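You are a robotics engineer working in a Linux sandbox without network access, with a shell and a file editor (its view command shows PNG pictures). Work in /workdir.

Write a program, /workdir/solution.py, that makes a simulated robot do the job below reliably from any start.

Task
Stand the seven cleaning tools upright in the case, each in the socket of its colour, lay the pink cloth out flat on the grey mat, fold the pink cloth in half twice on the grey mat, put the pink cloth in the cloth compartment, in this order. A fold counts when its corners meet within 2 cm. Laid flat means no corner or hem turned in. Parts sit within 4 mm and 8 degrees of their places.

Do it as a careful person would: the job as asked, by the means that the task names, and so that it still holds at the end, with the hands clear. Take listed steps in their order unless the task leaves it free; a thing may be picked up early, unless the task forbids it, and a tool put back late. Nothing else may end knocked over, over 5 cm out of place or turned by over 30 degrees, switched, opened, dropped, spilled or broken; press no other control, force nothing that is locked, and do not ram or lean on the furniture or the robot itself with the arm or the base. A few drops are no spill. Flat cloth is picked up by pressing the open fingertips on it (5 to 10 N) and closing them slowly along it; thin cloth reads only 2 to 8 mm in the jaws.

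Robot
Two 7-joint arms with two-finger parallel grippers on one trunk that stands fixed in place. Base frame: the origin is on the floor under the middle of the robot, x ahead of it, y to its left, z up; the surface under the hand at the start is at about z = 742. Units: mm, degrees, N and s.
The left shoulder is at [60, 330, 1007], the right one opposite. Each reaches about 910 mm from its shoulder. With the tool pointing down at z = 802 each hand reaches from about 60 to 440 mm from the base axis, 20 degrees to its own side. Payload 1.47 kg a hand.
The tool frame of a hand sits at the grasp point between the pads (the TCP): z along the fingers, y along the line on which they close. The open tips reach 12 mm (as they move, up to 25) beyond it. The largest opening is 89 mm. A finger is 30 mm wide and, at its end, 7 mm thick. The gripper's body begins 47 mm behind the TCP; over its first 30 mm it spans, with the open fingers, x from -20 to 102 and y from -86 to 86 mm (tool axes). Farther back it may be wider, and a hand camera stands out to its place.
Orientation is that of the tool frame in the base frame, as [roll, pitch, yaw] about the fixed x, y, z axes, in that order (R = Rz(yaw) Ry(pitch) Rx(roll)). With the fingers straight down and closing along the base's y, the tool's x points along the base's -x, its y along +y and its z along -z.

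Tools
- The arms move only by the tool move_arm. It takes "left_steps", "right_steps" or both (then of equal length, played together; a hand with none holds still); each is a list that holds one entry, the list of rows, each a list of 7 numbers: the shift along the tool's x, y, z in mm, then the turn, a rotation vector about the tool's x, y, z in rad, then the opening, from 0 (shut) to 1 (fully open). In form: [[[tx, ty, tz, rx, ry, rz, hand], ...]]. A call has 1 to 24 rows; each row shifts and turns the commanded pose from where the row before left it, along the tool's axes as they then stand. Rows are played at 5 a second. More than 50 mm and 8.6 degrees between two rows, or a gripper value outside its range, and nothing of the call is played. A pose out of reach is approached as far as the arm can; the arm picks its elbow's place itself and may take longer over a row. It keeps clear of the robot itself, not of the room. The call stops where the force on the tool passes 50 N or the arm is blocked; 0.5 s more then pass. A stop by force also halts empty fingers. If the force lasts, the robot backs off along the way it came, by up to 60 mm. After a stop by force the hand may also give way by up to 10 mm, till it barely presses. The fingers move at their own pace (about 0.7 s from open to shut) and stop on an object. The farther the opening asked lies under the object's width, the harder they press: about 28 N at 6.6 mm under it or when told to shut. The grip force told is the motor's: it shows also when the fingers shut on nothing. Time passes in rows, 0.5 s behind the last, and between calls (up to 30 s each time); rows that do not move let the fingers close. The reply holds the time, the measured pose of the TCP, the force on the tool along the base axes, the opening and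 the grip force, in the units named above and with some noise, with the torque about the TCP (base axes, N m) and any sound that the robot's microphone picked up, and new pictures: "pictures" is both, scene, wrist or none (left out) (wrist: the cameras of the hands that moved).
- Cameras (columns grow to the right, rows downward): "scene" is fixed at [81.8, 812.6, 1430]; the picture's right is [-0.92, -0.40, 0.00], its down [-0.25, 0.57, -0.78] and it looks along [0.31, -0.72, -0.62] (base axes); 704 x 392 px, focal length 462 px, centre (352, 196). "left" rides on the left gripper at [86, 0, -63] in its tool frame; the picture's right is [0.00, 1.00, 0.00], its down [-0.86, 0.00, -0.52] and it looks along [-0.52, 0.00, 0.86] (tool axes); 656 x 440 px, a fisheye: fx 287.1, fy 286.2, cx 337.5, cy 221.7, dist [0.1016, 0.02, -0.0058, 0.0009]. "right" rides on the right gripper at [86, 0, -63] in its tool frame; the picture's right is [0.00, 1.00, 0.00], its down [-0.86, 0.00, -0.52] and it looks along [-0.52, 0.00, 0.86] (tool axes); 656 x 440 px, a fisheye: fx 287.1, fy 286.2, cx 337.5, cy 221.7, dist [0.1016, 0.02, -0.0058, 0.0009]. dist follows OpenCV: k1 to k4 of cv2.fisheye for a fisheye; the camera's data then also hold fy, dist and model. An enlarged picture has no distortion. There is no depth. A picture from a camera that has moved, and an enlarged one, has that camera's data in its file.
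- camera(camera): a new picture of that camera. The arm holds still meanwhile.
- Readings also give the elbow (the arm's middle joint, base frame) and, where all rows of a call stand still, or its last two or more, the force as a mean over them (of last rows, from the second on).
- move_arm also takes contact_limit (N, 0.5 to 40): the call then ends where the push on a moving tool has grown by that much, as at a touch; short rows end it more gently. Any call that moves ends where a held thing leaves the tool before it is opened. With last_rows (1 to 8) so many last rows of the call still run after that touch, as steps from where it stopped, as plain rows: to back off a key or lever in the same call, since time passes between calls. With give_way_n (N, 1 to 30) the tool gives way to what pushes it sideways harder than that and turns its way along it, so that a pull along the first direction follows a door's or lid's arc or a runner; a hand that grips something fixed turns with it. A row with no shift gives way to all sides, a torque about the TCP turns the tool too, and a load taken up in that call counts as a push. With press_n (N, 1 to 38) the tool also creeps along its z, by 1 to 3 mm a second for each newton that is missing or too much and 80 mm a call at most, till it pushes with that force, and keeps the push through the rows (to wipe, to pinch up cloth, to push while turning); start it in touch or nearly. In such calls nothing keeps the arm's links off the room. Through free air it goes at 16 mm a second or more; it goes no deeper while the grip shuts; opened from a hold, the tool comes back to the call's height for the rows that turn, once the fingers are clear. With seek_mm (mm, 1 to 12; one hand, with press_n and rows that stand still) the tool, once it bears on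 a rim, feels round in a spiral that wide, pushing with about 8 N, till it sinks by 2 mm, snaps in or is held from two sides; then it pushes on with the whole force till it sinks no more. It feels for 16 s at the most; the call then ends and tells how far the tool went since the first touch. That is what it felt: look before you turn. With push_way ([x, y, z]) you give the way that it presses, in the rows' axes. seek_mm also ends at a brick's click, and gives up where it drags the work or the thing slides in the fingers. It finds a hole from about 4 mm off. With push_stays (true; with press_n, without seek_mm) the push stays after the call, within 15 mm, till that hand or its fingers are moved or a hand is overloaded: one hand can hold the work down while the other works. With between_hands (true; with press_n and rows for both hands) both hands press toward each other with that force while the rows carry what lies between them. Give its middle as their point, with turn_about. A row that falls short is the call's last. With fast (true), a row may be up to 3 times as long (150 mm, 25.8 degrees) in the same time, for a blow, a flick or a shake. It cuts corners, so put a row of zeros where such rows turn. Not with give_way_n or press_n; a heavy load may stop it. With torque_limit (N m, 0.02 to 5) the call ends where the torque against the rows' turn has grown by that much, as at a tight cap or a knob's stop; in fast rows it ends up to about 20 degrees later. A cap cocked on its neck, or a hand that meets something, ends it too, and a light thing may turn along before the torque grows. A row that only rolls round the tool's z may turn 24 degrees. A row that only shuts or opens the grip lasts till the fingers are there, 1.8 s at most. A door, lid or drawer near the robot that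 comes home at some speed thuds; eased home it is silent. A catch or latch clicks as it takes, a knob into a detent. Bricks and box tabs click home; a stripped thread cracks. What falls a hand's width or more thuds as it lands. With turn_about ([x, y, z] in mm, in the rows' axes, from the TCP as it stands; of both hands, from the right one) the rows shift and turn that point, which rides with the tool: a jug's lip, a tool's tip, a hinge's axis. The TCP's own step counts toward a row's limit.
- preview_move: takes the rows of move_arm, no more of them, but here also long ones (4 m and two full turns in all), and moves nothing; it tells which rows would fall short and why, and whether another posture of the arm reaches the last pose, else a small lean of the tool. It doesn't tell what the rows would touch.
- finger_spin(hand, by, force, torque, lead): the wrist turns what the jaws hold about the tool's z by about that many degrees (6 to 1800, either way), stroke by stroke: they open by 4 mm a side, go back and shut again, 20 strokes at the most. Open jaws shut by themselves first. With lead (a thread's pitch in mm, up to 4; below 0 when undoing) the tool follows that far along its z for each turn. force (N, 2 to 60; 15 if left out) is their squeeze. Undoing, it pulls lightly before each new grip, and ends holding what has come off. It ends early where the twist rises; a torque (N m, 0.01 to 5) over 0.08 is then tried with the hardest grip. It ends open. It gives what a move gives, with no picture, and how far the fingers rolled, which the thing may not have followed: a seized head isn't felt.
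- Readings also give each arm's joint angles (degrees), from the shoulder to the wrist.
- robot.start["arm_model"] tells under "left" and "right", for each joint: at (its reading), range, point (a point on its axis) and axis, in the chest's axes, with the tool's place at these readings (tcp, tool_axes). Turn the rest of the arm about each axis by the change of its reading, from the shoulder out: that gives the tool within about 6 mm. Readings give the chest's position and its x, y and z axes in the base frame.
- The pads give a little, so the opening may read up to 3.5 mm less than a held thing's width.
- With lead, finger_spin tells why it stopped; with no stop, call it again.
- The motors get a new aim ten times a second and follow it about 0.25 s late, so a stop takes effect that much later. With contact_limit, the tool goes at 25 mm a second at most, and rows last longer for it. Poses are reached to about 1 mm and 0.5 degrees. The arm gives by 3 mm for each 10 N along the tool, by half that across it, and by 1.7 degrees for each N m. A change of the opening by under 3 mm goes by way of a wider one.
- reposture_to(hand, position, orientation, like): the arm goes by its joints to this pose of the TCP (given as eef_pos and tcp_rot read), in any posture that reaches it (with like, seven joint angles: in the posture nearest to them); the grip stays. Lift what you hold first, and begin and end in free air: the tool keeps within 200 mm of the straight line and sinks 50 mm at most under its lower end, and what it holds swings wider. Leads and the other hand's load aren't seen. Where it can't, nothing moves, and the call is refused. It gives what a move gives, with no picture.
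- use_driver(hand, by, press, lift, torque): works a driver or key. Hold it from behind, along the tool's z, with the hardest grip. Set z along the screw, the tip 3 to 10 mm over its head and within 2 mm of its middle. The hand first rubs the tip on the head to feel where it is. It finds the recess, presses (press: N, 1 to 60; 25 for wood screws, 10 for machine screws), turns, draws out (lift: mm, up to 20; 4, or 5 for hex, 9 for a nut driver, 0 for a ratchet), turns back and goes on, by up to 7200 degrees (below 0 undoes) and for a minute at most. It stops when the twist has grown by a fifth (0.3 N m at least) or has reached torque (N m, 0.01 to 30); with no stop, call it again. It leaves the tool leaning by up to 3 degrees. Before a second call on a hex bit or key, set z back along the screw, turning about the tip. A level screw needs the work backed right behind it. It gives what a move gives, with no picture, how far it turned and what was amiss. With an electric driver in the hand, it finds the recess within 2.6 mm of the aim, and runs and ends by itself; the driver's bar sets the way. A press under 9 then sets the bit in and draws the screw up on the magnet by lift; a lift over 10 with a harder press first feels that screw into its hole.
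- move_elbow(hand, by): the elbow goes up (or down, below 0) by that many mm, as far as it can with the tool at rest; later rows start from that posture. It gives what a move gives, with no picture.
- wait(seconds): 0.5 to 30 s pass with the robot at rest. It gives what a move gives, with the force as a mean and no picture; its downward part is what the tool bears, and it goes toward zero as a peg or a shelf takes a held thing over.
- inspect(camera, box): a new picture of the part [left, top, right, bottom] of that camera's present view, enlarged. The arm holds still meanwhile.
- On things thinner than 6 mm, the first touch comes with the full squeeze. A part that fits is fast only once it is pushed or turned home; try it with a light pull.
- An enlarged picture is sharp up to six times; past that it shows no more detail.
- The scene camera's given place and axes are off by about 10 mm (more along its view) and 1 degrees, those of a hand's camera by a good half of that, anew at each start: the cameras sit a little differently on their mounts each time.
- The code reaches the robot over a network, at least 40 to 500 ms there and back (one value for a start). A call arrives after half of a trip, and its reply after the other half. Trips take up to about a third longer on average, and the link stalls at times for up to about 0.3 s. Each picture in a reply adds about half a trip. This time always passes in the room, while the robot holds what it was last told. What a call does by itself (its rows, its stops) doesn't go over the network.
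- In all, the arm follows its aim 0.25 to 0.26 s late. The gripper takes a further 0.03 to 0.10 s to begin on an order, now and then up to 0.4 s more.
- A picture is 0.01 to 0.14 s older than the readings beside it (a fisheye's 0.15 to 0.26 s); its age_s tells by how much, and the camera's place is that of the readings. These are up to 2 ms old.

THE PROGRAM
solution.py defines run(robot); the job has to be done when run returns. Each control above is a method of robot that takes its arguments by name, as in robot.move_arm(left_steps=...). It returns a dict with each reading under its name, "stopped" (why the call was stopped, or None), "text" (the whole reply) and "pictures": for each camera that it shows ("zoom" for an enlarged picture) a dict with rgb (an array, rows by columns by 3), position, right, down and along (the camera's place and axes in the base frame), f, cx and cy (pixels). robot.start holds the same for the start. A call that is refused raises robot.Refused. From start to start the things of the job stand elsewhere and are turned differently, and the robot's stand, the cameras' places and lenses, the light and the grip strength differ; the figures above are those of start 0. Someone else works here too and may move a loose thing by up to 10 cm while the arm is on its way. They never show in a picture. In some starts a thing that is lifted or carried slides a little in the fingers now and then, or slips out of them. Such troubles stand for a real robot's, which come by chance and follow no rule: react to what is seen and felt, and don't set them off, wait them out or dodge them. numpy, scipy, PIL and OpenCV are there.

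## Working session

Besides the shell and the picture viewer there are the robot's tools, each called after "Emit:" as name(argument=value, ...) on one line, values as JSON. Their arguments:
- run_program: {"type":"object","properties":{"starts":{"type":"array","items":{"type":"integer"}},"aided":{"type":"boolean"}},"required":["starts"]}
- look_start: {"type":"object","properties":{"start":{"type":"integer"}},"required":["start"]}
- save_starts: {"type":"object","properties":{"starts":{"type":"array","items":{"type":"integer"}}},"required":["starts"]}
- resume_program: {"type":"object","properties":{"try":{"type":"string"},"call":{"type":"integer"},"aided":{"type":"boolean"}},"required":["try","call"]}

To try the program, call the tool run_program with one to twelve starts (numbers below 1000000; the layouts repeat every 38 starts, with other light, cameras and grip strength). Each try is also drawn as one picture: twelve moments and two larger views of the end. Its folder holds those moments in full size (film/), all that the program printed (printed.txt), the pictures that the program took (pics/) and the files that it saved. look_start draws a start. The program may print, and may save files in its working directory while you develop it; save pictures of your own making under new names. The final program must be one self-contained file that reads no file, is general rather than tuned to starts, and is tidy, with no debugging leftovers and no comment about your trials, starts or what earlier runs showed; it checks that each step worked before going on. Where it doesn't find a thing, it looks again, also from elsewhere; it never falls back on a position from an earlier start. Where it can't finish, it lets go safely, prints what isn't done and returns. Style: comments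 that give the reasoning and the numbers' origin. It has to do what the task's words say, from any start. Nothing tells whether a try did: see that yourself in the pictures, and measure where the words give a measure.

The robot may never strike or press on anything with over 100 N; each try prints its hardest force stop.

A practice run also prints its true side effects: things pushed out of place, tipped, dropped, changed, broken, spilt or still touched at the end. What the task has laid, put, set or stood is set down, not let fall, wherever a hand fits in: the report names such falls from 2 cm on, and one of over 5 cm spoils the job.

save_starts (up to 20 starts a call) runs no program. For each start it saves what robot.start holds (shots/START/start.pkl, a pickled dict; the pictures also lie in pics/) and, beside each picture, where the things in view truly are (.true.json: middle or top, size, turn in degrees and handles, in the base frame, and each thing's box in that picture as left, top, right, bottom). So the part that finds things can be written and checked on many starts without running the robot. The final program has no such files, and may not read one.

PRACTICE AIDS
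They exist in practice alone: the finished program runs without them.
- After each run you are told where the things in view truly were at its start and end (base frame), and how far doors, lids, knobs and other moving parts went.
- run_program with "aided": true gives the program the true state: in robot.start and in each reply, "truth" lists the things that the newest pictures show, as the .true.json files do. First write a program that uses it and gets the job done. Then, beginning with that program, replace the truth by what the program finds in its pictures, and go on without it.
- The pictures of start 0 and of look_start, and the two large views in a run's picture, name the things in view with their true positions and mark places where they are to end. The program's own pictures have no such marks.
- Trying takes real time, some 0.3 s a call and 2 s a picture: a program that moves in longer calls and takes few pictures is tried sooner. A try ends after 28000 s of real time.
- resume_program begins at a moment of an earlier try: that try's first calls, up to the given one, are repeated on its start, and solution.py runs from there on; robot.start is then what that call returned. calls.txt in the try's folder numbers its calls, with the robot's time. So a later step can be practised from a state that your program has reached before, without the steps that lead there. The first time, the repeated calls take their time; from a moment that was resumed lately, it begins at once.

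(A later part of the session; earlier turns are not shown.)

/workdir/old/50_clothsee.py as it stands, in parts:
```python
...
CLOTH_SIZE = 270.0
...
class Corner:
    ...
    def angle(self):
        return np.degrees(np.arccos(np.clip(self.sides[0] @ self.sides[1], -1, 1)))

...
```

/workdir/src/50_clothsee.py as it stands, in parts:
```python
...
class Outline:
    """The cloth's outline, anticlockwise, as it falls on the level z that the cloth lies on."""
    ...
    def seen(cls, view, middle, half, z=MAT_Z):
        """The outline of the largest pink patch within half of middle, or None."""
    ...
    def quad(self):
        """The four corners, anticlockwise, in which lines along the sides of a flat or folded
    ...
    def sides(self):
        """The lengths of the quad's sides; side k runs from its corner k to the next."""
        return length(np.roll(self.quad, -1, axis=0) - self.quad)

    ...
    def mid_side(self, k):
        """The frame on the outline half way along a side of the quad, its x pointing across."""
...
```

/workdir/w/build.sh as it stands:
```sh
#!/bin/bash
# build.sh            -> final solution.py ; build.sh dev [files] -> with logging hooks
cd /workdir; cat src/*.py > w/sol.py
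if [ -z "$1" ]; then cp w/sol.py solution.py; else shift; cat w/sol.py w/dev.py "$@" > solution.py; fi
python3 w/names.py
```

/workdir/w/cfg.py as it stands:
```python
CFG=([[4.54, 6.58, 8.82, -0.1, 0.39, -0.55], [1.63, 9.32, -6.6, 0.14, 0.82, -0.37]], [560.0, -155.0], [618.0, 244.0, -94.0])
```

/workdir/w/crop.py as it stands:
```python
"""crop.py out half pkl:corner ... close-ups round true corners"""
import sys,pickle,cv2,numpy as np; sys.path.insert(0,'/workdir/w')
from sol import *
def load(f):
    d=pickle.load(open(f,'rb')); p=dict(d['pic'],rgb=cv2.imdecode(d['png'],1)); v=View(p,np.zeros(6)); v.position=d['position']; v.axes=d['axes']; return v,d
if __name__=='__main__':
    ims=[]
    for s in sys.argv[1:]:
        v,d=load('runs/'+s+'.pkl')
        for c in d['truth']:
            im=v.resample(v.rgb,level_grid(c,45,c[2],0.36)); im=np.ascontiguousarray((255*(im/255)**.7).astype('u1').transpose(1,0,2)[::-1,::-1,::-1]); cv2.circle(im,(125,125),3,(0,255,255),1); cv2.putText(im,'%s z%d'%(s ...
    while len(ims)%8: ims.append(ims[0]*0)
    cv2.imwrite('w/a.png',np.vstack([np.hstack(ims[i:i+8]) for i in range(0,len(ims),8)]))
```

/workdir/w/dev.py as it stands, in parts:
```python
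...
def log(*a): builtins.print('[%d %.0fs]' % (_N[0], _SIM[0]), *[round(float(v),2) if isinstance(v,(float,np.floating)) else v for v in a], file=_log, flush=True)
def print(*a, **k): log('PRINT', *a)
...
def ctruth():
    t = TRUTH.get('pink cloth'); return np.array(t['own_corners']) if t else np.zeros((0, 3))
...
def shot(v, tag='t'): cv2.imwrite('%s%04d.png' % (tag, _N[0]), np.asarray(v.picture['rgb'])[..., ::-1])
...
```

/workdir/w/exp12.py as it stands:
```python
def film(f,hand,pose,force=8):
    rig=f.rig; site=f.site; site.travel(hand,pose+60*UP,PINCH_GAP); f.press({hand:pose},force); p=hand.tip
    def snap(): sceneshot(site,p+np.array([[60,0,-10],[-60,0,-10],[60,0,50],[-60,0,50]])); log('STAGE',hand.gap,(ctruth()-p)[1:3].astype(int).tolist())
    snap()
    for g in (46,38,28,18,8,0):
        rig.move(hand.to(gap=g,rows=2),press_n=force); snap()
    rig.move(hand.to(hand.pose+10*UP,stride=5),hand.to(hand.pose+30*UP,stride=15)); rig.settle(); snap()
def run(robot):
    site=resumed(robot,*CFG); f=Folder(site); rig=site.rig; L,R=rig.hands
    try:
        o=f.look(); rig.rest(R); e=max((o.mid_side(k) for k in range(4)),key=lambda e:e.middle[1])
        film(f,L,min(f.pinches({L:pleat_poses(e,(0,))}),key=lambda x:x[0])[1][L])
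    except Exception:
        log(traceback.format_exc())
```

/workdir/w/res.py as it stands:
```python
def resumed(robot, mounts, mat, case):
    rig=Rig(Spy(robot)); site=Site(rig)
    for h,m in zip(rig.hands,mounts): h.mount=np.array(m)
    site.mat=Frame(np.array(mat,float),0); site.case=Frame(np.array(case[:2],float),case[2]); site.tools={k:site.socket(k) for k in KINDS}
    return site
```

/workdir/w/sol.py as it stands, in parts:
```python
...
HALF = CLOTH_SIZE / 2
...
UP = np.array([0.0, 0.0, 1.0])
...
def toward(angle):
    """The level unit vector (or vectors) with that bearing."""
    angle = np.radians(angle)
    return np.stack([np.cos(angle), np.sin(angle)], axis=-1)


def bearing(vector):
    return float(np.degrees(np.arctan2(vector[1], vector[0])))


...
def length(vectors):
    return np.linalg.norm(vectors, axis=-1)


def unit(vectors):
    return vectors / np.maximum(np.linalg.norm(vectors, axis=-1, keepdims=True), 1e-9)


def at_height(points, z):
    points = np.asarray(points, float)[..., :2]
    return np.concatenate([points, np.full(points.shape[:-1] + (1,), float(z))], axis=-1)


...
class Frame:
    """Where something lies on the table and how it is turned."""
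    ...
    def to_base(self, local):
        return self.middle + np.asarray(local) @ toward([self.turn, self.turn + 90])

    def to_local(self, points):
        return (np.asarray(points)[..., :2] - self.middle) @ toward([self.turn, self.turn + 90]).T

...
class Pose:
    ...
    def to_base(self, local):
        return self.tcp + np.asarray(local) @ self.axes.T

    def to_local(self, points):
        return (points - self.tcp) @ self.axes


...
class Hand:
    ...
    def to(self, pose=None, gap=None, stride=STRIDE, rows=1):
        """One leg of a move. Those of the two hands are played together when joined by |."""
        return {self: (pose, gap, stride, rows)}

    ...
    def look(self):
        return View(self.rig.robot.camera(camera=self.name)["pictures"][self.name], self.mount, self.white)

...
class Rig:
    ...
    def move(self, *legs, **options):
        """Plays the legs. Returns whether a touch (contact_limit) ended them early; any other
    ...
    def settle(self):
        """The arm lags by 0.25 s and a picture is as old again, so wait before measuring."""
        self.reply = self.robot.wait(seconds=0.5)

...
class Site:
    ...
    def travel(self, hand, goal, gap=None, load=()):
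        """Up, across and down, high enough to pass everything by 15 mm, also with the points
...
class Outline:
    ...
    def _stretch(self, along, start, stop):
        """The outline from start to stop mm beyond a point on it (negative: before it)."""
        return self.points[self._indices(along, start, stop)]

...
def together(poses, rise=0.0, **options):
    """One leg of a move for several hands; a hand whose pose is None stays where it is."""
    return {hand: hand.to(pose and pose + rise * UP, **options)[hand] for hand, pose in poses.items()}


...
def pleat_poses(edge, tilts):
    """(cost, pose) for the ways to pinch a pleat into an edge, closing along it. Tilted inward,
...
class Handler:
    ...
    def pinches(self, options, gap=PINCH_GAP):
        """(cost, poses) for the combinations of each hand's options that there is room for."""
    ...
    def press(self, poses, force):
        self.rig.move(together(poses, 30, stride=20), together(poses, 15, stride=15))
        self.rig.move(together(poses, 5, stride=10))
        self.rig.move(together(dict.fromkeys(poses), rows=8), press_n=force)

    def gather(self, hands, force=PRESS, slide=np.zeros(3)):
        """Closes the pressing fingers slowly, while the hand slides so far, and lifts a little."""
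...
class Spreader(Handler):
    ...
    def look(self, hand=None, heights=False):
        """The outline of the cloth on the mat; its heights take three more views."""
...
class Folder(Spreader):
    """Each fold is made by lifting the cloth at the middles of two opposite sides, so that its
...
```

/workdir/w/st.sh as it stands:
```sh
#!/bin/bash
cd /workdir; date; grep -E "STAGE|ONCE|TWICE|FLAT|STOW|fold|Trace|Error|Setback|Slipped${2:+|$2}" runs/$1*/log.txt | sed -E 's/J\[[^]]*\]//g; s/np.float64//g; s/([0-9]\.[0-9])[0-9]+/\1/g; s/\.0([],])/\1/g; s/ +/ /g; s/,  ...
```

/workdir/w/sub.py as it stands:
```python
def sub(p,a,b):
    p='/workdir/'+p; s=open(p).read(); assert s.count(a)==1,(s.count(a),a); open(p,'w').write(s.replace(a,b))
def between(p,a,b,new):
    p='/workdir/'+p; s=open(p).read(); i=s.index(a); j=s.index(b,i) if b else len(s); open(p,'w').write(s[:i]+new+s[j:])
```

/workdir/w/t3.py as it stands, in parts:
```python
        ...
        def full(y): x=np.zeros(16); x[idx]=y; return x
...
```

View /workdir/w/a.png

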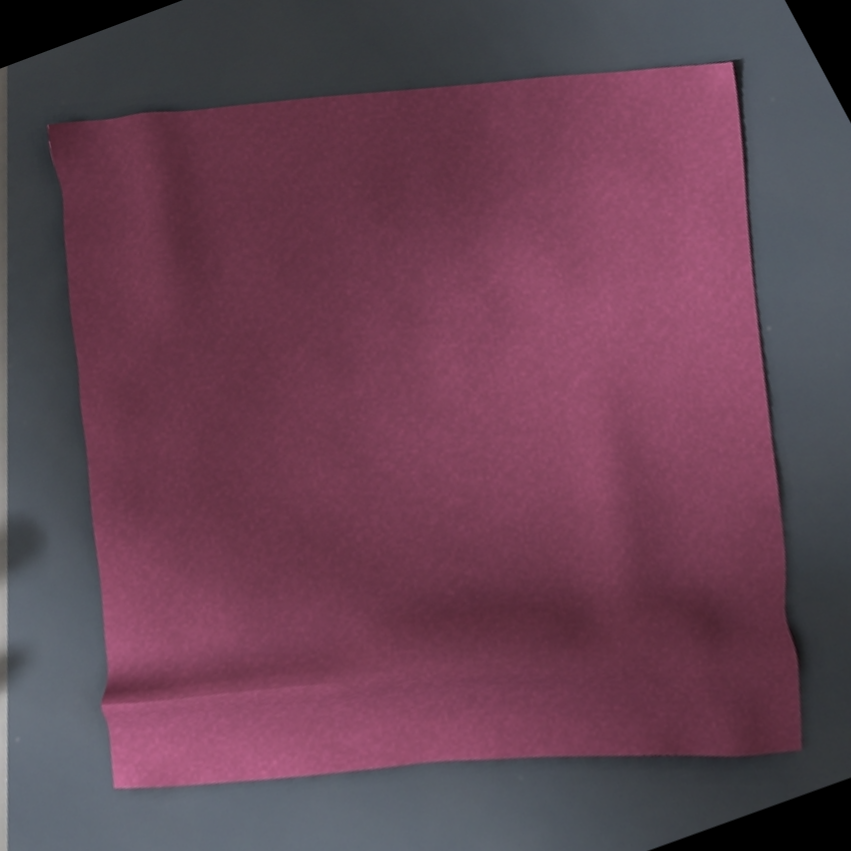

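```bash
cd /workdir/w; python3 - <<'E'
from sub import *
between('src/50_clothsee.py','    def mid_side(self, k):',None,'''    def mid_side(self, k):
        """The frame on the outline half way along a side of the quad, its x pointing across.
        What a hem lacks in length has gone into ridges, which show as kinks in the outline."""
        middles, size = (self.quad + np.roll(self.quad, -1, axis=0)) / 2, self.sides[k % 4]
        frame = Frame(middles[k % 4], bearing(middles[(k + 2) % 4] - middles[k % 4]))
        line = np.linspace(self.quad[k % 4], self.quad[(k + 1) % 4], 40)[1:-1]
        inward, along = frame.to_local(self.points[cKDTree(self.points).query(line)[1]]).T
        kinks = np.abs(np.diff(inward) - np.median(np.diff(inward))) ** 3 + 0.01
        lacking = np.clip(CLOTH_SIZE + 4 - size, 0, 20) * (size > 1.5 * HALF)
        shift = lacking / 2 * np.average(np.sign(along[1:]), weights=kinks)
        return Frame(frame.to_base((inward[np.argsort(np.abs(along - shift))[:7]].mean(), shift)), frame.turn)


''')
E
./build.sh dev w/cfg.py w/res.py w/exp12.py; cat > t12.py <<'E'
import sys,glob
from crop import *
np.set_printoptions(precision=1,suppress=True)
for f in sorted(glob.glob('/workdir/runs/0[23]*/o0*.pkl')):
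    d=pickle.load(open(f,'rb'))
    if (d.get('open') or 0)<0.9 or 'position' not in d: continue
    v,d=load(f); o=Outline.seen(v,d['middle'],d['half'])
    m=(o.quad+np.roll(o.quad,-1,0))/2
    print(f[14:],d['open'],[(int(o.sides[k]),(o.mid_side(k).middle-m[k]).round().astype(int).tolist()) for k in range(4)])
E
python3 t12.py
```

```text
020_start7/o0007.pkl 0.97 [(273, [-2, 1]), (280, [0, 0]), (276, [1, -1]), (265, [0, -4])]
021_start7/o0007.pkl 0.97 [(273, [-2, 1]), (279, [0, 0]), (276, [1, -1]), (265, [0, -5])]
022_start7/o0007.pkl 0.97 [(273, [-2, 1]), (280, [0, 0]), (276, [1, -1]), (265, [0, -5])]
023_start7/o0007.pkl 0.97 [(273, [-2, 1]), (280, [0, 0]), (276, [1, -1]), (266, [0, -4])]
024_start7/o0007.pkl 0.97 [(273, [-2, 1]), (279, [0, 0]), (276, [1, -1]), (265, [0, -4])]
034_start34/o0128.pkl 0.91 [(253, [-9, -1]), (276, [1, 0]), (262, [-3, 0]), (262, [10, 1])]
034_start34/o0173.pkl 0.97 [(264, [1, 0]), (281, [-3, 0]), (264, [1, 0]), (276, [1, 0])]
034_start7/o0129.pkl 0.97 [(274, [-2, 0]), (271, [0, 2]), (266, [-4, 0]), (275, [2, -1])]
035_start7/o0007.pkl 0.97 [(275, [-2, 0]), (272, [0, 2]), (266, [-2, 0]), (275, [2, -1])]
036_start7/o0007.pkl 0.97 [(274, [-2, 0]), (272, [0, 2]), (266, [-3, 0]), (275, [2, -1])]
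037_start7/o0007.pkl 0.97 [(274, [-2, 0]), (272, [0, 2]), (266, [-3, 0]), (275, [2, -1])]
038_start7/o0007.pkl 0.97 [(274, [-2, 0]), (272, [0, 2]), (266, [-3, 0]), (275, [2, -1])]
```

```bash
cd /workdir/w; cat > exp13.py <<'E'
def run(robot):
    site=resumed(robot,*CFG); f=Folder(site); rig=site.rig; L,R=rig.hands
    try:
        rig.robot.camera(camera='scene'); C=ctruth(); poses={}; E={}
        for h,far,near,d,off in ((L,C[1],C[2],137.7,OFF[0]),(R,C[0],C[3],139.3,OFF[1])):
            u=unit((near-far)[:2]); e=Frame(far[:2]+(d-off)*u,bearing(u)+90*h.side); e=Frame(e.to_base((2*(h is L),0)),e.turn); E[h]=e,far,near
            poses[h]=min(f.pinches({h:pleat_poses(e,(0,))}),key=lambda x:x[0])[1][h]
        for h in (R,L): site.travel(h,poses[h]+60*UP,GAP)
        f.press(poses,FORCE); log('STAGE pressed',*[(E[h][0].to_local(h.tip)) for h in poses])
        f.gather(poses,FORCE); rig.robot.camera(camera='scene'); C=ctruth()
        log('STAGE lifted',length(C[[1,2]]-L.tip),length(C[[0,3]]-R.tip))
        rig.move(together({h:h.pose for h in poses},90,stride=30)); rig.robot.camera(camera='scene'); C=ctruth()
        log('STAGE hang',length(C[[1,2]]-L.tip),length(C[[0,3]]-R.tip))
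    except Exception:
        log(traceback.format_exc())
def tipshot(h): pass
E
cd ..; echo "OFF=(0,7); GAP=54; FORCE=8" > w/var.py; w/build.sh dev w/cfg.py w/res.py w/exp13.py w/var.py
```

```text
(no output)
```

Emit:
resume_program(try="034_start7", call=138, aided=true)

```text
start 7: the program ran to its end; ended at 300 s after 16 calls; force stops 0; side effects: kit cloth is still touched; picture: runs/039_start7/film.png
truly, at the start (base frame, mm): black kit case middle [618.0, 244.0, 755.0], turned -94.0 degrees; blue screen spray middle [405.0, 447.0, 788.0], turned 42.0 degrees; red air duster middle [441.0, 161.0, 792.0], turned -107.0 degrees; purple dropper bottle middle [427.0, 94.0, 779.0], turned -81.0 degrees; yellow keyboard brush middle [385.0, 283.0, 783.0], turned -88.0 degrees; green gel pot middle [462.0, 235.0, 768.0], turned 141.0 degrees; orange swab tube middle [383.0, 205.0, 782.0], turned 174.0 degrees; teal lens pen middle [472.0, 94.0, 778.0], turned 41.0 degrees; pink cloth middle [587.0, -113.0, 760.0], its own corners [[494.0, -69.0, 757.0], [564.0, -99.0, 743.0], [570.0, -166.0, 765.0], [652.0, -12.0, 743.0]], 32% lying open; grey mat top [560.0, -155.0, 742.0], turned -90.0 degrees; cloth compartment top [615.0, 189.0, 746.0], turned -94.0 degrees
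truly, at the end (base frame, mm): black kit case middle [618.0, 244.0, 755.0], turned -94.0 degrees; blue screen spray middle [405.0, 447.0, 788.0], turned 42.0 degrees; red air duster middle [441.0, 161.0, 792.0], turned -107.0 degrees; purple dropper bottle middle [427.0, 94.0, 779.0], turned -81.0 degrees; yellow keyboard brush middle [385.0, 283.0, 783.0], turned -88.0 degrees; green gel pot middle [462.0, 235.0, 768.0], turned 141.0 degrees; orange swab tube middle [383.0, 205.0, 782.0], turned 174.0 degrees; teal lens pen middle [472.0, 94.0, 778.0], turned 41.0 degrees; pink cloth middle [561.0, -141.0, 796.0], its own corners [[616.0, -277.0, 746.0], [600.0, -5.0, 751.0], [538.0, 1.0, 749.0], [534.0, -275.0, 743.0]], 29% lying open; grey mat top [560.0, -155.0, 742.0], turned -90.0 degrees; cloth compartment top [615.0, 189.0, 746.0], turned -94.0 degrees; light switch rocker middle [886.0, -330.0, 1143.0], turned to 7.0 degrees (shut -7.0, open 7.0)
truly, parts that move: light switch rocker turns from -7 (shut) to 7 (open) degrees: 7 at the start, 7 to 7 on the way, 7 at the end
```

```bash
cd /workdir; w/st.sh 039 pinched; echo "OFF=(4,-7); GAP=54; FORCE=8" > w/var.py; w/build.sh dev w/cfg.py w/res.py w/exp13.py w/var.py
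```

```text
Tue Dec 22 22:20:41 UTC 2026
[11 291s] STAGE pressed [10.1 -0.7] [9.9 -0.9]
[13 297s] pinched l 2.5 corner [-15.1 105.3 24.4]
[13 297s] pinched r 2.6 corner [-11. 119.5 21.7]
[14 297s] STAGE lifted [124.2 109.2] [122. 124.6]
[16 299s] STAGE hang [124.1 111. ] [119.2 119.7]
```

Emit:
resume_program(try="034_start7", call=138, aided=true)

```text
start 7: the program ran to its end; ended at 304 s after 16 calls; force stops 0; side effects: kit cloth is still touched; picture: runs/040_start7/film.png
truly, at the start (base frame, mm): black kit case middle [618.0, 244.0, 755.0], turned -94.0 degrees; blue screen spray middle [405.0, 447.0, 788.0], turned 42.0 degrees; red air duster middle [441.0, 161.0, 792.0], turned -107.0 degrees; purple dropper bottle middle [427.0, 94.0, 779.0], turned -81.0 degrees; yellow keyboard brush middle [385.0, 283.0, 783.0], turned -88.0 degrees; green gel pot middle [462.0, 235.0, 768.0], turned 141.0 degrees; orange swab tube middle [383.0, 205.0, 782.0], turned 174.0 degrees; teal lens pen middle [472.0, 94.0, 778.0], turned 41.0 degrees; pink cloth middle [587.0, -113.0, 760.0], its own corners [[494.0, -69.0, 757.0], [564.0, -99.0, 743.0], [570.0, -166.0, 765.0], [652.0, -12.0, 743.0]], 32% lying open; grey mat top [560.0, -155.0, 742.0], turned -90.0 degrees; cloth compartment top [615.0, 189.0, 746.0], turned -94.0 degrees
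truly, at the end (base frame, mm): black kit case middle [618.0, 244.0, 755.0], turned -94.0 degrees; blue screen spray middle [405.0, 447.0, 788.0], turned 42.0 degrees; red air duster middle [441.0, 161.0, 792.0], turned -107.0 degrees; purple dropper bottle middle [427.0, 94.0, 779.0], turned -81.0 degrees; yellow keyboard brush middle [385.0, 283.0, 783.0], turned -88.0 degrees; green gel pot middle [462.0, 235.0, 768.0], turned 141.0 degrees; orange swab tube middle [383.0, 205.0, 782.0], turned 174.0 degrees; teal lens pen middle [472.0, 94.0, 778.0], turned 41.0 degrees; pink cloth middle [551.0, -142.0, 795.0], its own corners [[616.0, -258.0, 745.0], [541.0, 0.0, 750.0], [484.0, -26.0, 743.0], [565.0, -290.0, 750.0]], 26% lying open; grey mat top [560.0, -155.0, 742.0], turned -90.0 degrees; cloth compartment top [615.0, 189.0, 746.0], turned -94.0 degrees; light switch rocker middle [886.0, -330.0, 1143.0], turned to 7.0 degrees (shut -7.0, open 7.0)
truly, parts that move: light switch rocker turns from -7 (shut) to 7 (open) degrees: 7 at the start, 7 to 7 on the way, 7 at the end
```

```bash
cd /workdir; w/st.sh 040 pinched
```

```text
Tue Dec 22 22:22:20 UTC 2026
[11 291s] STAGE pressed [10.3 -0.1] [10.3 -0.6]
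[13 301s] pinched l 2.4 corner [-16.6 -104.5 13.1]
[13 301s] pinched r 2.4 corner [-15.3 -106. 25.8]
[14 301s] STAGE lifted [106.6 132.3] [136.3 110.1]
[16 303s] STAGE hang [106.9 126.9] [125.4 108.7]
```

```bash
cd /workdir/w; cat > exp13.py <<'E'
def run(robot):
    site=resumed(robot,*CFG); f=Folder(site); rig=site.rig; L,R=rig.hands
    try:
        rig.robot.camera(camera='scene'); C=ctruth(); poses={}; E={}; G={}
        for h,far,near,d,(off,gap,ins,tilt) in ((L,C[1],C[2],137.7,V[0]),(R,C[0],C[3],139.3,V[1])):
            u=unit((near-far)[:2]); e=Frame(far[:2]+(d-off)*u,bearing(u)+90*h.side); e=Frame(e.to_base((2*(h is L)+ins,0)),e.turn); E[h]=e,far,near; G[h]=gap
            poses[h]=min(f.pinches({h:pleat_poses(e,(tilt,))}),key=lambda x:x[0])[1][h]
        for h in (R,L): site.travel(h,poses[h]+60*UP,G[h])
        f.press(poses,FORCE); log('STAGE',V,FORCE,PULL)
        rig.move({h:h.to(h.pose+at_height(-PULL*toward(E[h][0].turn),0),gap=0,rows=10)[h] for h in poses},together(dict.fromkeys(poses),rows=2),press_n=FORCE)
        c={h:h.pose for h in poses}; rig.move(together(c,10,stride=5),together(c,30,stride=15)); rig.settle()
        for h in poses: shot(h.look(),'t'+h.name[0])
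        C=ctruth(); log('STAGE lifted',L.gap,length(C[[1,2]]-L.tip),R.gap,length(C[[0,3]]-R.tip))
    except Exception:
        log(traceback.format_exc())
E
cd ..; echo "V=((7,54,-14,0),(-7,44,6,0)); FORCE=8; PULL=0" > w/var.py; w/build.sh dev w/cfg.py w/res.py w/exp13.py w/var.py
```

```text
(no output)
```

Emit:
resume_program(try="034_start7", call=138, aided=true)

```text
start 7: the program ran to its end; ended at 305 s after 16 calls; force stops 0; side effects: kit cloth is still touched; picture: runs/041_start7/film.png
truly, at the start (base frame, mm): black kit case middle [618.0, 244.0, 755.0], turned -94.0 degrees; blue screen spray middle [405.0, 447.0, 788.0], turned 42.0 degrees; red air duster middle [441.0, 161.0, 792.0], turned -107.0 degrees; purple dropper bottle middle [427.0, 94.0, 779.0], turned -81.0 degrees; yellow keyboard brush middle [385.0, 283.0, 783.0], turned -88.0 degrees; green gel pot middle [462.0, 235.0, 768.0], turned 141.0 degrees; orange swab tube middle [383.0, 205.0, 782.0], turned 174.0 degrees; teal lens pen middle [472.0, 94.0, 778.0], turned 41.0 degrees; pink cloth middle [587.0, -113.0, 760.0], its own corners [[494.0, -69.0, 757.0], [564.0, -99.0, 743.0], [570.0, -166.0, 765.0], [652.0, -12.0, 743.0]], 32% lying open; grey mat top [560.0, -155.0, 742.0], turned -90.0 degrees; cloth compartment top [615.0, 189.0, 746.0], turned -94.0 degrees
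truly, at the end (base frame, mm): black kit case middle [618.0, 244.0, 755.0], turned -94.0 degrees; blue screen spray middle [405.0, 447.0, 788.0], turned 42.0 degrees; red air duster middle [441.0, 161.0, 792.0], turned -107.0 degrees; purple dropper bottle middle [427.0, 94.0, 779.0], turned -81.0 degrees; yellow keyboard brush middle [385.0, 283.0, 783.0], turned -88.0 degrees; green gel pot middle [462.0, 235.0, 768.0], turned 141.0 degrees; orange swab tube middle [383.0, 205.0, 782.0], turned 174.0 degrees; teal lens pen middle [472.0, 94.0, 778.0], turned 41.0 degrees; pink cloth middle [555.0, -143.0, 750.0], its own corners [[693.0, -261.0, 747.0], [652.0, 9.0, 751.0], [418.0, -20.0, 743.0], [456.0, -294.0, 743.0]], 88% lying open; grey mat top [560.0, -155.0, 742.0], turned -90.0 degrees; cloth compartment top [615.0, 189.0, 746.0], turned -94.0 degrees
```

```bash
cd /workdir; w/st.sh 041; echo "V=((7,54,0,0),(-7,54,0,0)); FORCE=8; PULL=8" > w/var.py; w/build.sh dev w/cfg.py w/res.py w/exp13.py w/var.py
```

```text
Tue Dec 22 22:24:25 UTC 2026
[11 292s] STAGE ((7,54,-14,0),(-7,44,6,0)) 8 0
[16 304s] STAGE lifted 2.1 [106.1 132.9] 2.8 [135.8 110.9]
```

Emit:
resume_program(try="034_start7", call=138, aided=true)

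```text
start 7: the program ran to its end; ended at 304 s after 16 calls; force stops 0; side effects: kit cloth is still touched; picture: runs/042_start7/film.png
truly, at the start (base frame, mm): black kit case middle [618.0, 244.0, 755.0], turned -94.0 degrees; blue screen spray middle [405.0, 447.0, 788.0], turned 42.0 degrees; red air duster middle [441.0, 161.0, 792.0], turned -107.0 degrees; purple dropper bottle middle [427.0, 94.0, 779.0], turned -81.0 degrees; yellow keyboard brush middle [385.0, 283.0, 783.0], turned -88.0 degrees; green gel pot middle [462.0, 235.0, 768.0], turned 141.0 degrees; orange swab tube middle [383.0, 205.0, 782.0], turned 174.0 degrees; teal lens pen middle [472.0, 94.0, 778.0], turned 41.0 degrees; pink cloth middle [587.0, -113.0, 760.0], its own corners [[494.0, -69.0, 757.0], [564.0, -99.0, 743.0], [570.0, -166.0, 765.0], [652.0, -12.0, 743.0]], 32% lying open; grey mat top [560.0, -155.0, 742.0], turned -90.0 degrees; cloth compartment top [615.0, 189.0, 746.0], turned -94.0 degrees
truly, at the end (base frame, mm): black kit case middle [618.0, 244.0, 755.0], turned -94.0 degrees; blue screen spray middle [405.0, 447.0, 788.0], turned 42.0 degrees; red air duster middle [441.0, 161.0, 792.0], turned -107.0 degrees; purple dropper bottle middle [427.0, 94.0, 779.0], turned -81.0 degrees; yellow keyboard brush middle [385.0, 283.0, 783.0], turned -88.0 degrees; green gel pot middle [462.0, 235.0, 768.0], turned 141.0 degrees; orange swab tube middle [383.0, 205.0, 782.0], turned 174.0 degrees; teal lens pen middle [472.0, 94.0, 778.0], turned 41.0 degrees; pink cloth middle [554.0, -141.0, 751.0], its own corners [[690.0, -255.0, 747.0], [651.0, 11.0, 752.0], [417.0, -23.0, 743.0], [457.0, -295.0, 743.0]], 87% lying open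; grey mat top [560.0, -155.0, 742.0], turned -90.0 degrees; cloth compartment top [615.0, 189.0, 746.0], turned -94.0 degrees
```

```bash
cd /workdir; w/st.sh 042; python3 w/mont.py 2 600 runs/041*/t[lr]*.png runs/042*/t[lr]*.png
```

```text
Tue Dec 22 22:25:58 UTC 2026
[11 291s] STAGE ((7,54,0,0),(-7,54,0,0)) 8 8
[16 302s] STAGE lifted 2.5 [105.5 134. ] 2.4 [133.1 108.5]
```

View /workdir/w/a.png

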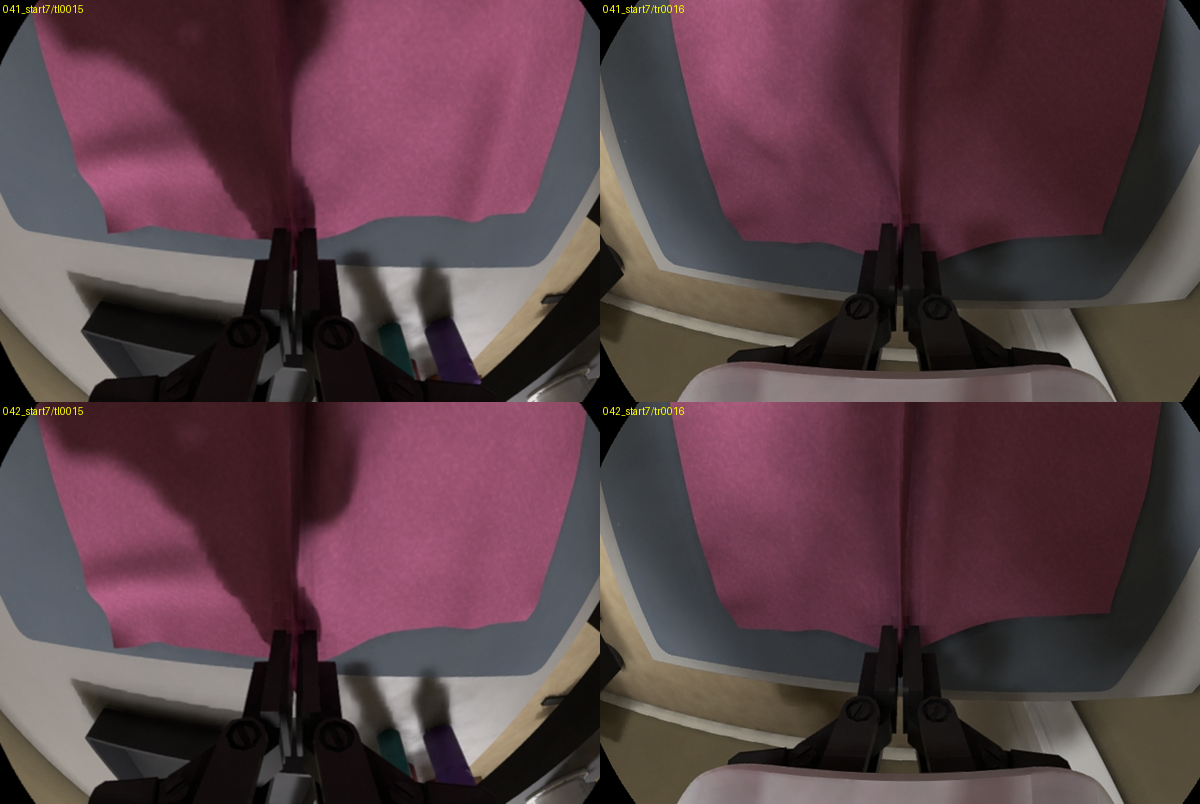

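```bash
cd /workdir/w; cat > t13.py <<'E'
import sys,glob
from crop import *
acc=[]
for f in sorted(glob.glob('/workdir/runs/0*/o0*.pkl')):
    try:
        v,d=load(f); o=Outline.seen(v,d['middle'],d['half'])
    except Exception as e: continue
    if o is None or len(d['truth'])==0: continue
    for c in d['truth']:
        if c[2]>745: continue
        dist=length(o.points-c[:2]); i=np.argmin(dist)
        if dist[i]>3: continue
        cs=[k for k in o.corners if length(k.at-c[:2])<4]
        if not cs: continue
        for way in (1,-1):
            P=o._stretch(cs[0].along,0,way*200)@[1,1j]; ch=P[6:]-P[:-6]; b=np.degrees(np.angle(ch[6:]*ch[:-6].conj()))
            b=np.abs(b); bad=np.flatnonzero(b[8:]>35); n=bad[0]+2 if len(bad) else len(b)
            b[n:]=np.nan; acc.append(b)
A=np.array(acc); m=np.nanmean(A,0); print(len(A),np.isfinite(A).sum(0)[::40])
im=np.full((300,1200,3),255,'u1')
for s in range(0,200,10): cv2.line(im,(s*6,0),(s*6,300),(220,220,220)); cv2.putText(im,str(s),(s*6,295),0,.4,(0,0,0))
cv2.polylines(im,[np.c_[(np.arange(len(m))*.5+3)*6,280-m*30].astype(np.int32)],False,(0,0,255)); cv2.imwrite('a.png',im)
E
python3 t13.py
```

```text
436 [436 386 351 337 298 279 269 247 237 231]
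```

View /workdir/w/a.png

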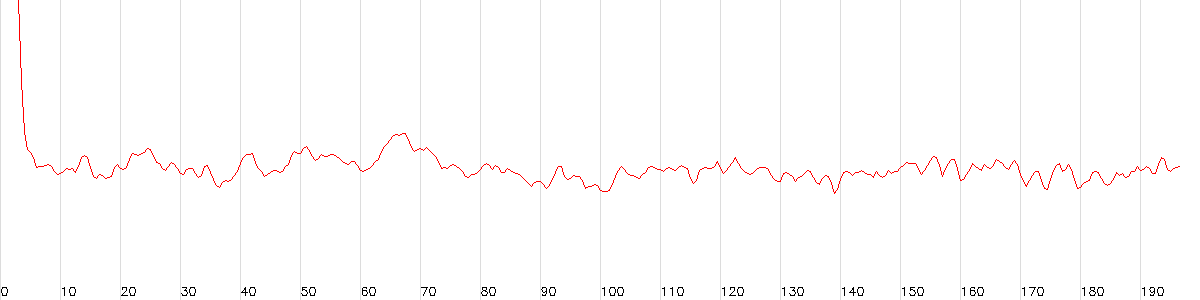

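```bash
cd /workdir; python3 - <<'E'
import cv2,numpy as np
ims=[cv2.imread('runs/038_start7/s%04d.png'%n) for n in (19,21,23,25,27,30)]
print([i.shape for i in ims])
ims=[(255*(cv2.resize(i,(600,int(600*ims[0].shape[0]/ims[0].shape[1])),interpolation=cv2.INTER_CUBIC)/255)**.6).astype('u1') for i in ims]
cv2.imwrite('w/a.png',np.vstack([np.hstack(ims[:3]),np.hstack(ims[3:])]))
E
```

```text
[(392, 704, 3), (392, 704, 3), (392, 704, 3), (392, 704, 3), (392, 704, 3), (392, 704, 3)]
```

View /workdir/w/a.png

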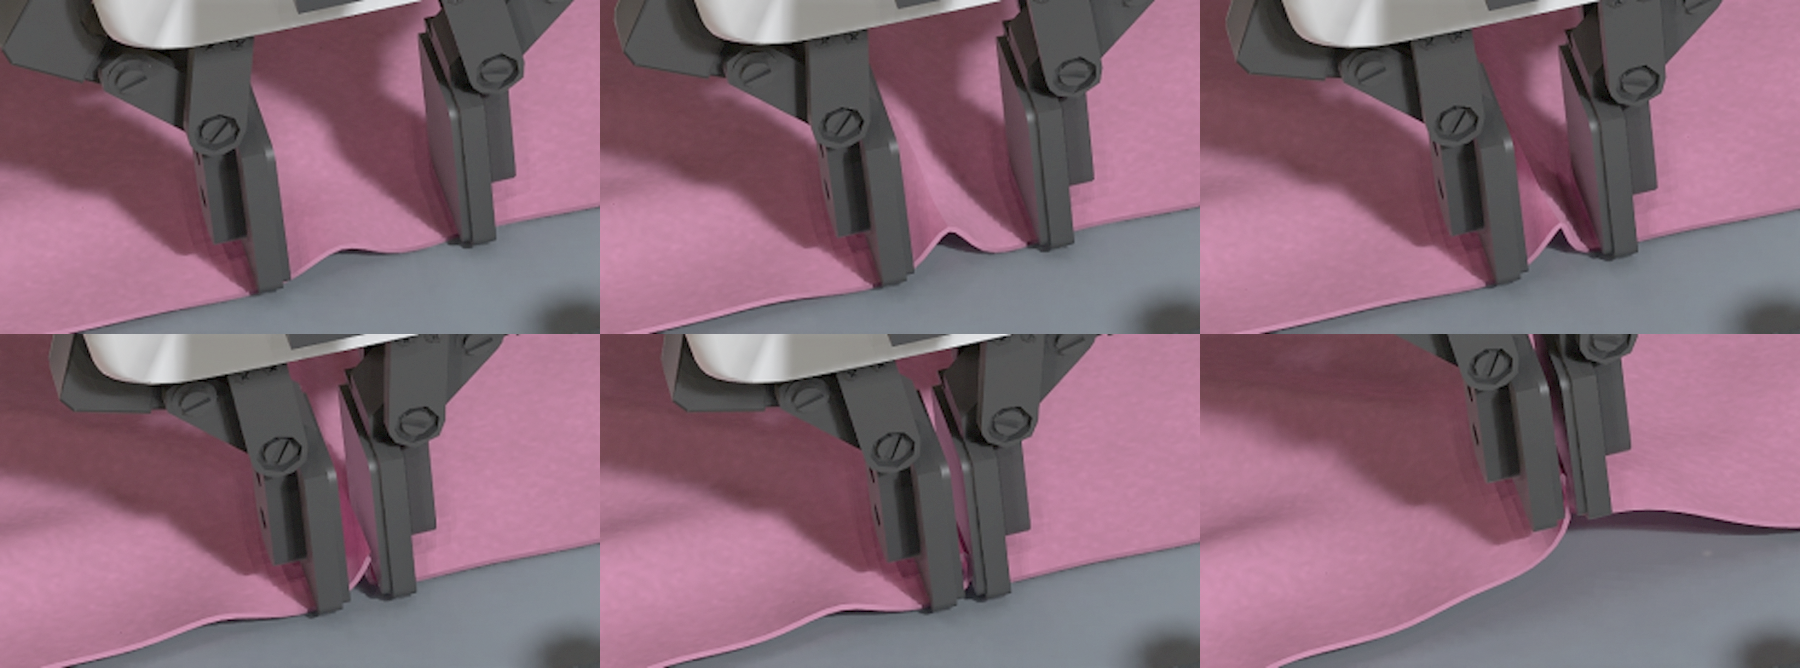

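```bash
cd /workdir; echo "V=((6,34,2,0),(-5,34,2,0)); FORCE=8; PULL=0" > w/var.py; w/build.sh dev w/cfg.py w/res.py w/exp13.py w/var.py; cd w; cat > t12.py <<'E'
import sys,glob
from crop import *
np.set_printoptions(precision=1,suppress=True,linewidth=200)
for f in sorted(g for a in sys.argv[1:] for g in glob.glob('/workdir/runs/%s*/o0*.pkl'%a)):
    d=pickle.load(open(f,'rb'))
    if (d.get('open') or 0)<0.95 or 'position' not in d: continue
    v,d=load(f); o=Outline.seen(v,d['middle'],d['half']); print(f[14:],d['open'],v.position.round())
    m=(o.quad+np.roll(o.quad,-1,0))/2
    for k in range(4):
        fr=Frame(m[k],bearing(m[(k+2)%4]-m[k])); line=np.linspace(o.quad[k],o.quad[(k+1)%4],40)[1:-1]
        i,a=fr.to_local(o.points[cKDTree(o.points).query(line)[1]]).T; x=np.rint(10*(np.diff(i)-np.median(np.diff(i)))).astype(int)
        print('  ',int(o.sides[k]),fr.to_local(o.mid_side(k).middle)[1].round(),*x[:11],'|',*x[-11:])
E
python3 t12.py 020 034
```

```text
020_start7/o0007.pkl 0.97 [ 554. -155. 1176.]
   273 3.0 -30 -39 -29 7 8 5 2 1 -1 -1 0 | -3 -4 0 3 2 0 0 -1 -3 5 10
   280 0.0 -14 -1 2 1 0 0 0 -2 -2 0 1 | -1 -1 -1 -1 0 -4 -1 5 14 16 5
   276 1.0 -14 -21 -18 -3 2 6 0 0 0 1 1 | -3 -4 -8 -9 -8 7 1 -1 4 6 12
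   265 -4.0 -13 -2 2 10 9 10 4 0 0 0 2 | -2 -2 1 4 -1 -3 -6 -4 7 17 27
034_start34/o0173.pkl 0.97 [ 511. -156. 1166.]
   264 -1.0 -5 0 -2 -6 -7 -10 0 5 5 5 -5 | 0 -2 3 -3 -2 -4 -6 -5 7 12 11
   281 0.0 0 -110 9 13 22 28 32 33 6 0 0 | -10 -20 -22 -24 -25 -14 -11 -5 -5 -10 104
   264 1.0 -5 -10 -11 0 7 0 0 0 -4 0 0 | 1 4 2 3 -10 -10 -5 0 0 0 3
   276 -0.0 0 10 5 0 0 0 0 0 0 0 3 | -5 0 5 10 2 -3 -5 0 5 6 6
034_start7/o0129.pkl 0.97 [ 558. -154. 1170.]
   274 2.0 -3 -4 -7 -3 9 19 3 -8 -8 -3 -3 | 1 -2 -2 0 -1 -5 -1 -3 2 -3 2
   271 -2.0 1 1 -1 -1 3 -1 -1 0 0 2 -1 | 4 3 0 3 -1 -6 2 7 8 -1 0
   266 -4.0 4 12 12 2 -8 -3 1 -3 -3 -3 2 | -2 0 -3 -3 0 -11 -24 4 8 -1 -3
   275 -1.0 -1 0 0 0 0 3 2 0 1 4 2 | 0 -5 -5 -3 -2 -6 -9 -5 2 2 5
```

Emit:
resume_program(try="034_start7", call=138, aided=true)

```text
start 7: the program ran to its end; ended at 301 s after 13 calls; force stops 0; side effects: kit cloth is still touched; picture: runs/043_start7/film.png
truly, at the start (base frame, mm): black kit case middle [618.0, 244.0, 755.0], turned -94.0 degrees; blue screen spray middle [405.0, 447.0, 788.0], turned 42.0 degrees; red air duster middle [441.0, 161.0, 792.0], turned -107.0 degrees; purple dropper bottle middle [427.0, 94.0, 779.0], turned -81.0 degrees; yellow keyboard brush middle [385.0, 283.0, 783.0], turned -88.0 degrees; green gel pot middle [462.0, 235.0, 768.0], turned 141.0 degrees; orange swab tube middle [383.0, 205.0, 782.0], turned 174.0 degrees; teal lens pen middle [472.0, 94.0, 778.0], turned 41.0 degrees; pink cloth middle [587.0, -113.0, 760.0], its own corners [[494.0, -69.0, 757.0], [564.0, -99.0, 743.0], [570.0, -166.0, 765.0], [652.0, -12.0, 743.0]], 32% lying open; grey mat top [560.0, -155.0, 742.0], turned -90.0 degrees; cloth compartment top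 [615.0, 189.0, 746.0], turned -94.0 degrees
truly, at the end (base frame, mm): black kit case middle [618.0, 244.0, 755.0], turned -94.0 degrees; blue screen spray middle [405.0, 447.0, 788.0], turned 42.0 degrees; red air duster middle [441.0, 161.0, 792.0], turned -107.0 degrees; purple dropper bottle middle [427.0, 94.0, 779.0], turned -81.0 degrees; yellow keyboard brush middle [385.0, 283.0, 783.0], turned -88.0 degrees; green gel pot middle [462.0, 235.0, 768.0], turned 141.0 degrees; orange swab tube middle [383.0, 205.0, 782.0], turned 174.0 degrees; teal lens pen middle [472.0, 94.0, 778.0], turned 41.0 degrees; pink cloth middle [558.0, -141.0, 744.0], its own corners [[702.0, -261.0, 747.0], [667.0, 5.0, 752.0], [424.0, -12.0, 743.0], [433.0, -288.0, 743.0]], 93% lying open; grey mat top [560.0, -155.0, 742.0], turned -90.0 degrees; cloth compartment top [615.0, 189.0, 746.0], turned -94.0 degrees
```

```bash
cd /workdir; w/st.sh 043; echo "V=((-4,34,2,0),(5,34,2,0)); FORCE=8; PULL=0" > w/var.py; w/build.sh dev w/cfg.py w/res.py w/exp13.py w/var.py
```

```text
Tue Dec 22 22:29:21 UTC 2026
[11 291s] STAGE ((6,34,2,0),(-5,34,2,0)) 8 0
[13 301s] Traceback (most recent call last):
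 raise (Slipped if "left the tool" in stopped else Setback)(stopped)
<run_path>.Slipped: stopped in row 4 (right hand): the held thing left the tool; the commanded pose is now the measured one
```

Emit:
resume_program(try="034_start7", call=138, aided=true)

```text
start 7: the program ran to its end; ended at 301 s after 13 calls; force stops 0; side effects: kit cloth is still touched; picture: runs/044_start7/film.png
truly, at the start (base frame, mm): black kit case middle [618.0, 244.0, 755.0], turned -94.0 degrees; blue screen spray middle [405.0, 447.0, 788.0], turned 42.0 degrees; red air duster middle [441.0, 161.0, 792.0], turned -107.0 degrees; purple dropper bottle middle [427.0, 94.0, 779.0], turned -81.0 degrees; yellow keyboard brush middle [385.0, 283.0, 783.0], turned -88.0 degrees; green gel pot middle [462.0, 235.0, 768.0], turned 141.0 degrees; orange swab tube middle [383.0, 205.0, 782.0], turned 174.0 degrees; teal lens pen middle [472.0, 94.0, 778.0], turned 41.0 degrees; pink cloth middle [587.0, -113.0, 760.0], its own corners [[494.0, -69.0, 757.0], [564.0, -99.0, 743.0], [570.0, -166.0, 765.0], [652.0, -12.0, 743.0]], 32% lying open; grey mat top [560.0, -155.0, 742.0], turned -90.0 degrees; cloth compartment top [615.0, 189.0, 746.0], turned -94.0 degrees
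truly, at the end (base frame, mm): black kit case middle [618.0, 244.0, 755.0], turned -94.0 degrees; blue screen spray middle [405.0, 447.0, 788.0], turned 42.0 degrees; red air duster middle [441.0, 161.0, 792.0], turned -107.0 degrees; purple dropper bottle middle [427.0, 94.0, 779.0], turned -81.0 degrees; yellow keyboard brush middle [385.0, 283.0, 783.0], turned -88.0 degrees; green gel pot middle [462.0, 235.0, 768.0], turned 141.0 degrees; orange swab tube middle [383.0, 205.0, 782.0], turned 174.0 degrees; teal lens pen middle [472.0, 94.0, 778.0], turned 41.0 degrees; pink cloth middle [559.0, -145.0, 745.0], its own corners [[694.0, -269.0, 747.0], [677.0, 3.0, 752.0], [414.0, -20.0, 743.0], [451.0, -294.0, 743.0]], 93% lying open; grey mat top [560.0, -155.0, 742.0], turned -90.0 degrees; cloth compartment top [615.0, 189.0, 746.0], turned -94.0 degrees
```

```bash
cd /workdir; w/st.sh 044
```

```text
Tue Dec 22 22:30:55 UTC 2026
[11 291s] STAGE ((-4,34,2,0),(5,34,2,0)) 8 0
[13 301s] Traceback (most recent call last):
 raise (Slipped if "left the tool" in stopped else Setback)(stopped)
<run_path>.Slipped: stopped in row 4 (left hand): the held thing left the tool; the commanded pose is now the measured one
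```

```bash
cd /workdir; echo "V=((4,54,2,0),(-5,54,2,0)); FORCE=4; PULL=0" > w/var.py; w/build.sh dev w/cfg.py w/res.py w/exp13.py w/var.py
```

```text
(no output)
```

Emit:
resume_program(try="034_start7", call=138, aided=true)

```text
start 7: the program ran to its end; ended at 305 s after 16 calls; force stops 0; side effects: kit cloth is still touched; picture: runs/045_start7/film.png
truly, at the start (base frame, mm): black kit case middle [618.0, 244.0, 755.0], turned -94.0 degrees; blue screen spray middle [405.0, 447.0, 788.0], turned 42.0 degrees; red air duster middle [441.0, 161.0, 792.0], turned -107.0 degrees; purple dropper bottle middle [427.0, 94.0, 779.0], turned -81.0 degrees; yellow keyboard brush middle [385.0, 283.0, 783.0], turned -88.0 degrees; green gel pot middle [462.0, 235.0, 768.0], turned 141.0 degrees; orange swab tube middle [383.0, 205.0, 782.0], turned 174.0 degrees; teal lens pen middle [472.0, 94.0, 778.0], turned 41.0 degrees; pink cloth middle [587.0, -113.0, 760.0], its own corners [[494.0, -69.0, 757.0], [564.0, -99.0, 743.0], [570.0, -166.0, 765.0], [652.0, -12.0, 743.0]], 32% lying open; grey mat top [560.0, -155.0, 742.0], turned -90.0 degrees; cloth compartment top [615.0, 189.0, 746.0], turned -94.0 degrees
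truly, at the end (base frame, mm): black kit case middle [618.0, 244.0, 755.0], turned -94.0 degrees; blue screen spray middle [405.0, 447.0, 788.0], turned 42.0 degrees; red air duster middle [441.0, 161.0, 792.0], turned -107.0 degrees; purple dropper bottle middle [427.0, 94.0, 779.0], turned -81.0 degrees; yellow keyboard brush middle [385.0, 283.0, 783.0], turned -88.0 degrees; green gel pot middle [462.0, 235.0, 768.0], turned 141.0 degrees; orange swab tube middle [383.0, 205.0, 782.0], turned 174.0 degrees; teal lens pen middle [472.0, 94.0, 778.0], turned 41.0 degrees; pink cloth middle [555.0, -142.0, 751.0], its own corners [[686.0, -263.0, 747.0], [657.0, 7.0, 751.0], [413.0, -22.0, 743.0], [463.0, -294.0, 743.0]], 87% lying open; grey mat top [560.0, -155.0, 742.0], turned -90.0 degrees; cloth compartment top [615.0, 189.0, 746.0], turned -94.0 degrees
```

```bash
cd /workdir; w/st.sh 045 press_n; echo "V=((4,54,2,12),(-5,54,2,12)); FORCE=8; PULL=0" > w/var.py; w/build.sh dev w/cfg.py w/res.py w/exp13.py w/var.py
```

```text
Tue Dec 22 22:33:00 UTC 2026
[11 291s] . e_arm 8 {'press_n': 4} 8r L [545.9 -20. 766. ] F[0.5 0.3 3. ] M[-7 -2 -1] rot[-0.1 -0.3] g53.9/0 R [560.5 -265.6 765.8] F[-1.5 -0.5 3.8] M[2 -2 0] rot[-0.1 0. ] g54.0/0 
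[11 291s] STAGE ((4,54,2,0),(-5,54,2,0)) 4 0
[12 301s] . e_arm 12 {'press_n': 4} 35r L [546.8 -20.9 768.6] F[0.4 0.4 4.8] M[6 1 0] rot[-0. -0.4] g1.5/22 R [561.5 -265.7 769.7] F[-0.5 -0.3 3.6] M[-4 -4 1] rot[0. 0.2] g5.3/5 
[16 304s] STAGE lifted 1.5 [115.8 135.6] 2.2 [127.6 106. ]
```

Emit:
resume_program(try="034_start7", call=138, aided=true)

```text
start 7: the program ran to its end; ended at 304 s after 16 calls; force stops 0; side effects: kit cloth is still touched; picture: runs/046_start7/film.png
truly, at the start (base frame, mm): black kit case middle [618.0, 244.0, 755.0], turned -94.0 degrees; blue screen spray middle [405.0, 447.0, 788.0], turned 42.0 degrees; red air duster middle [441.0, 161.0, 792.0], turned -107.0 degrees; purple dropper bottle middle [427.0, 94.0, 779.0], turned -81.0 degrees; yellow keyboard brush middle [385.0, 283.0, 783.0], turned -88.0 degrees; green gel pot middle [462.0, 235.0, 768.0], turned 141.0 degrees; orange swab tube middle [383.0, 205.0, 782.0], turned 174.0 degrees; teal lens pen middle [472.0, 94.0, 778.0], turned 41.0 degrees; pink cloth middle [587.0, -113.0, 760.0], its own corners [[494.0, -69.0, 757.0], [564.0, -99.0, 743.0], [570.0, -166.0, 765.0], [652.0, -12.0, 743.0]], 32% lying open; grey mat top [560.0, -155.0, 742.0], turned -90.0 degrees; cloth compartment top [615.0, 189.0, 746.0], turned -94.0 degrees
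truly, at the end (base frame, mm): black kit case middle [618.0, 244.0, 755.0], turned -94.0 degrees; blue screen spray middle [405.0, 447.0, 788.0], turned 42.0 degrees; red air duster middle [441.0, 161.0, 792.0], turned -107.0 degrees; purple dropper bottle middle [427.0, 94.0, 779.0], turned -81.0 degrees; yellow keyboard brush middle [385.0, 283.0, 783.0], turned -88.0 degrees; green gel pot middle [462.0, 235.0, 768.0], turned 141.0 degrees; orange swab tube middle [383.0, 205.0, 782.0], turned 174.0 degrees; teal lens pen middle [472.0, 94.0, 778.0], turned 41.0 degrees; pink cloth middle [554.0, -141.0, 750.0], its own corners [[677.0, -268.0, 747.0], [649.0, 4.0, 751.0], [437.0, -9.0, 743.0], [456.0, -286.0, 743.0]], 81% lying open; grey mat top [560.0, -155.0, 742.0], turned -90.0 degrees; cloth compartment top [615.0, 189.0, 746.0], turned -94.0 degrees
```

```bash
cd /workdir; w/st.sh 046 press_n
```

```text
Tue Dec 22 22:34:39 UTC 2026
[11 291s] . e_arm 8 {'press_n': 8} 5r L [547.3 -27. 767.6] F[-2.4 4.1 8.4] M[-28 -17 7] rot[11.8 0.2] g55.0/3 R [560.2 -260. 767.7] F[-2.5 -2. 8.1] M[20 -12 2] rot[11.8 -0.4] g54.4/2 
[11 291s] STAGE ((4,54,2,12),(-5,54,2,12)) 8 0
[12 299s] . e_arm 12 {'press_n': 8} 26r L [545.5 -29.3 770.6] F[-3.6 -0.5 8.6] M[-13 -7 -6] rot[12.1 0. ] g5.7/3 R [560.7 -259.5 770.6] F[-2.6 -0.4 8.3] M[7 -7 5] rot[12.1 0.3] g4.2/5 
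[16 303s] STAGE lifted 2.9 [109.6 115.2] 2.5 [120.5 112.3]
```

```bash
cd /workdir; echo "V=((4,44,2,12),(-5,44,0,-12)); FORCE=8; PULL=0" > w/var.py; w/build.sh dev w/cfg.py w/res.py w/exp13.py w/var.py
```

```text
(no output)
```

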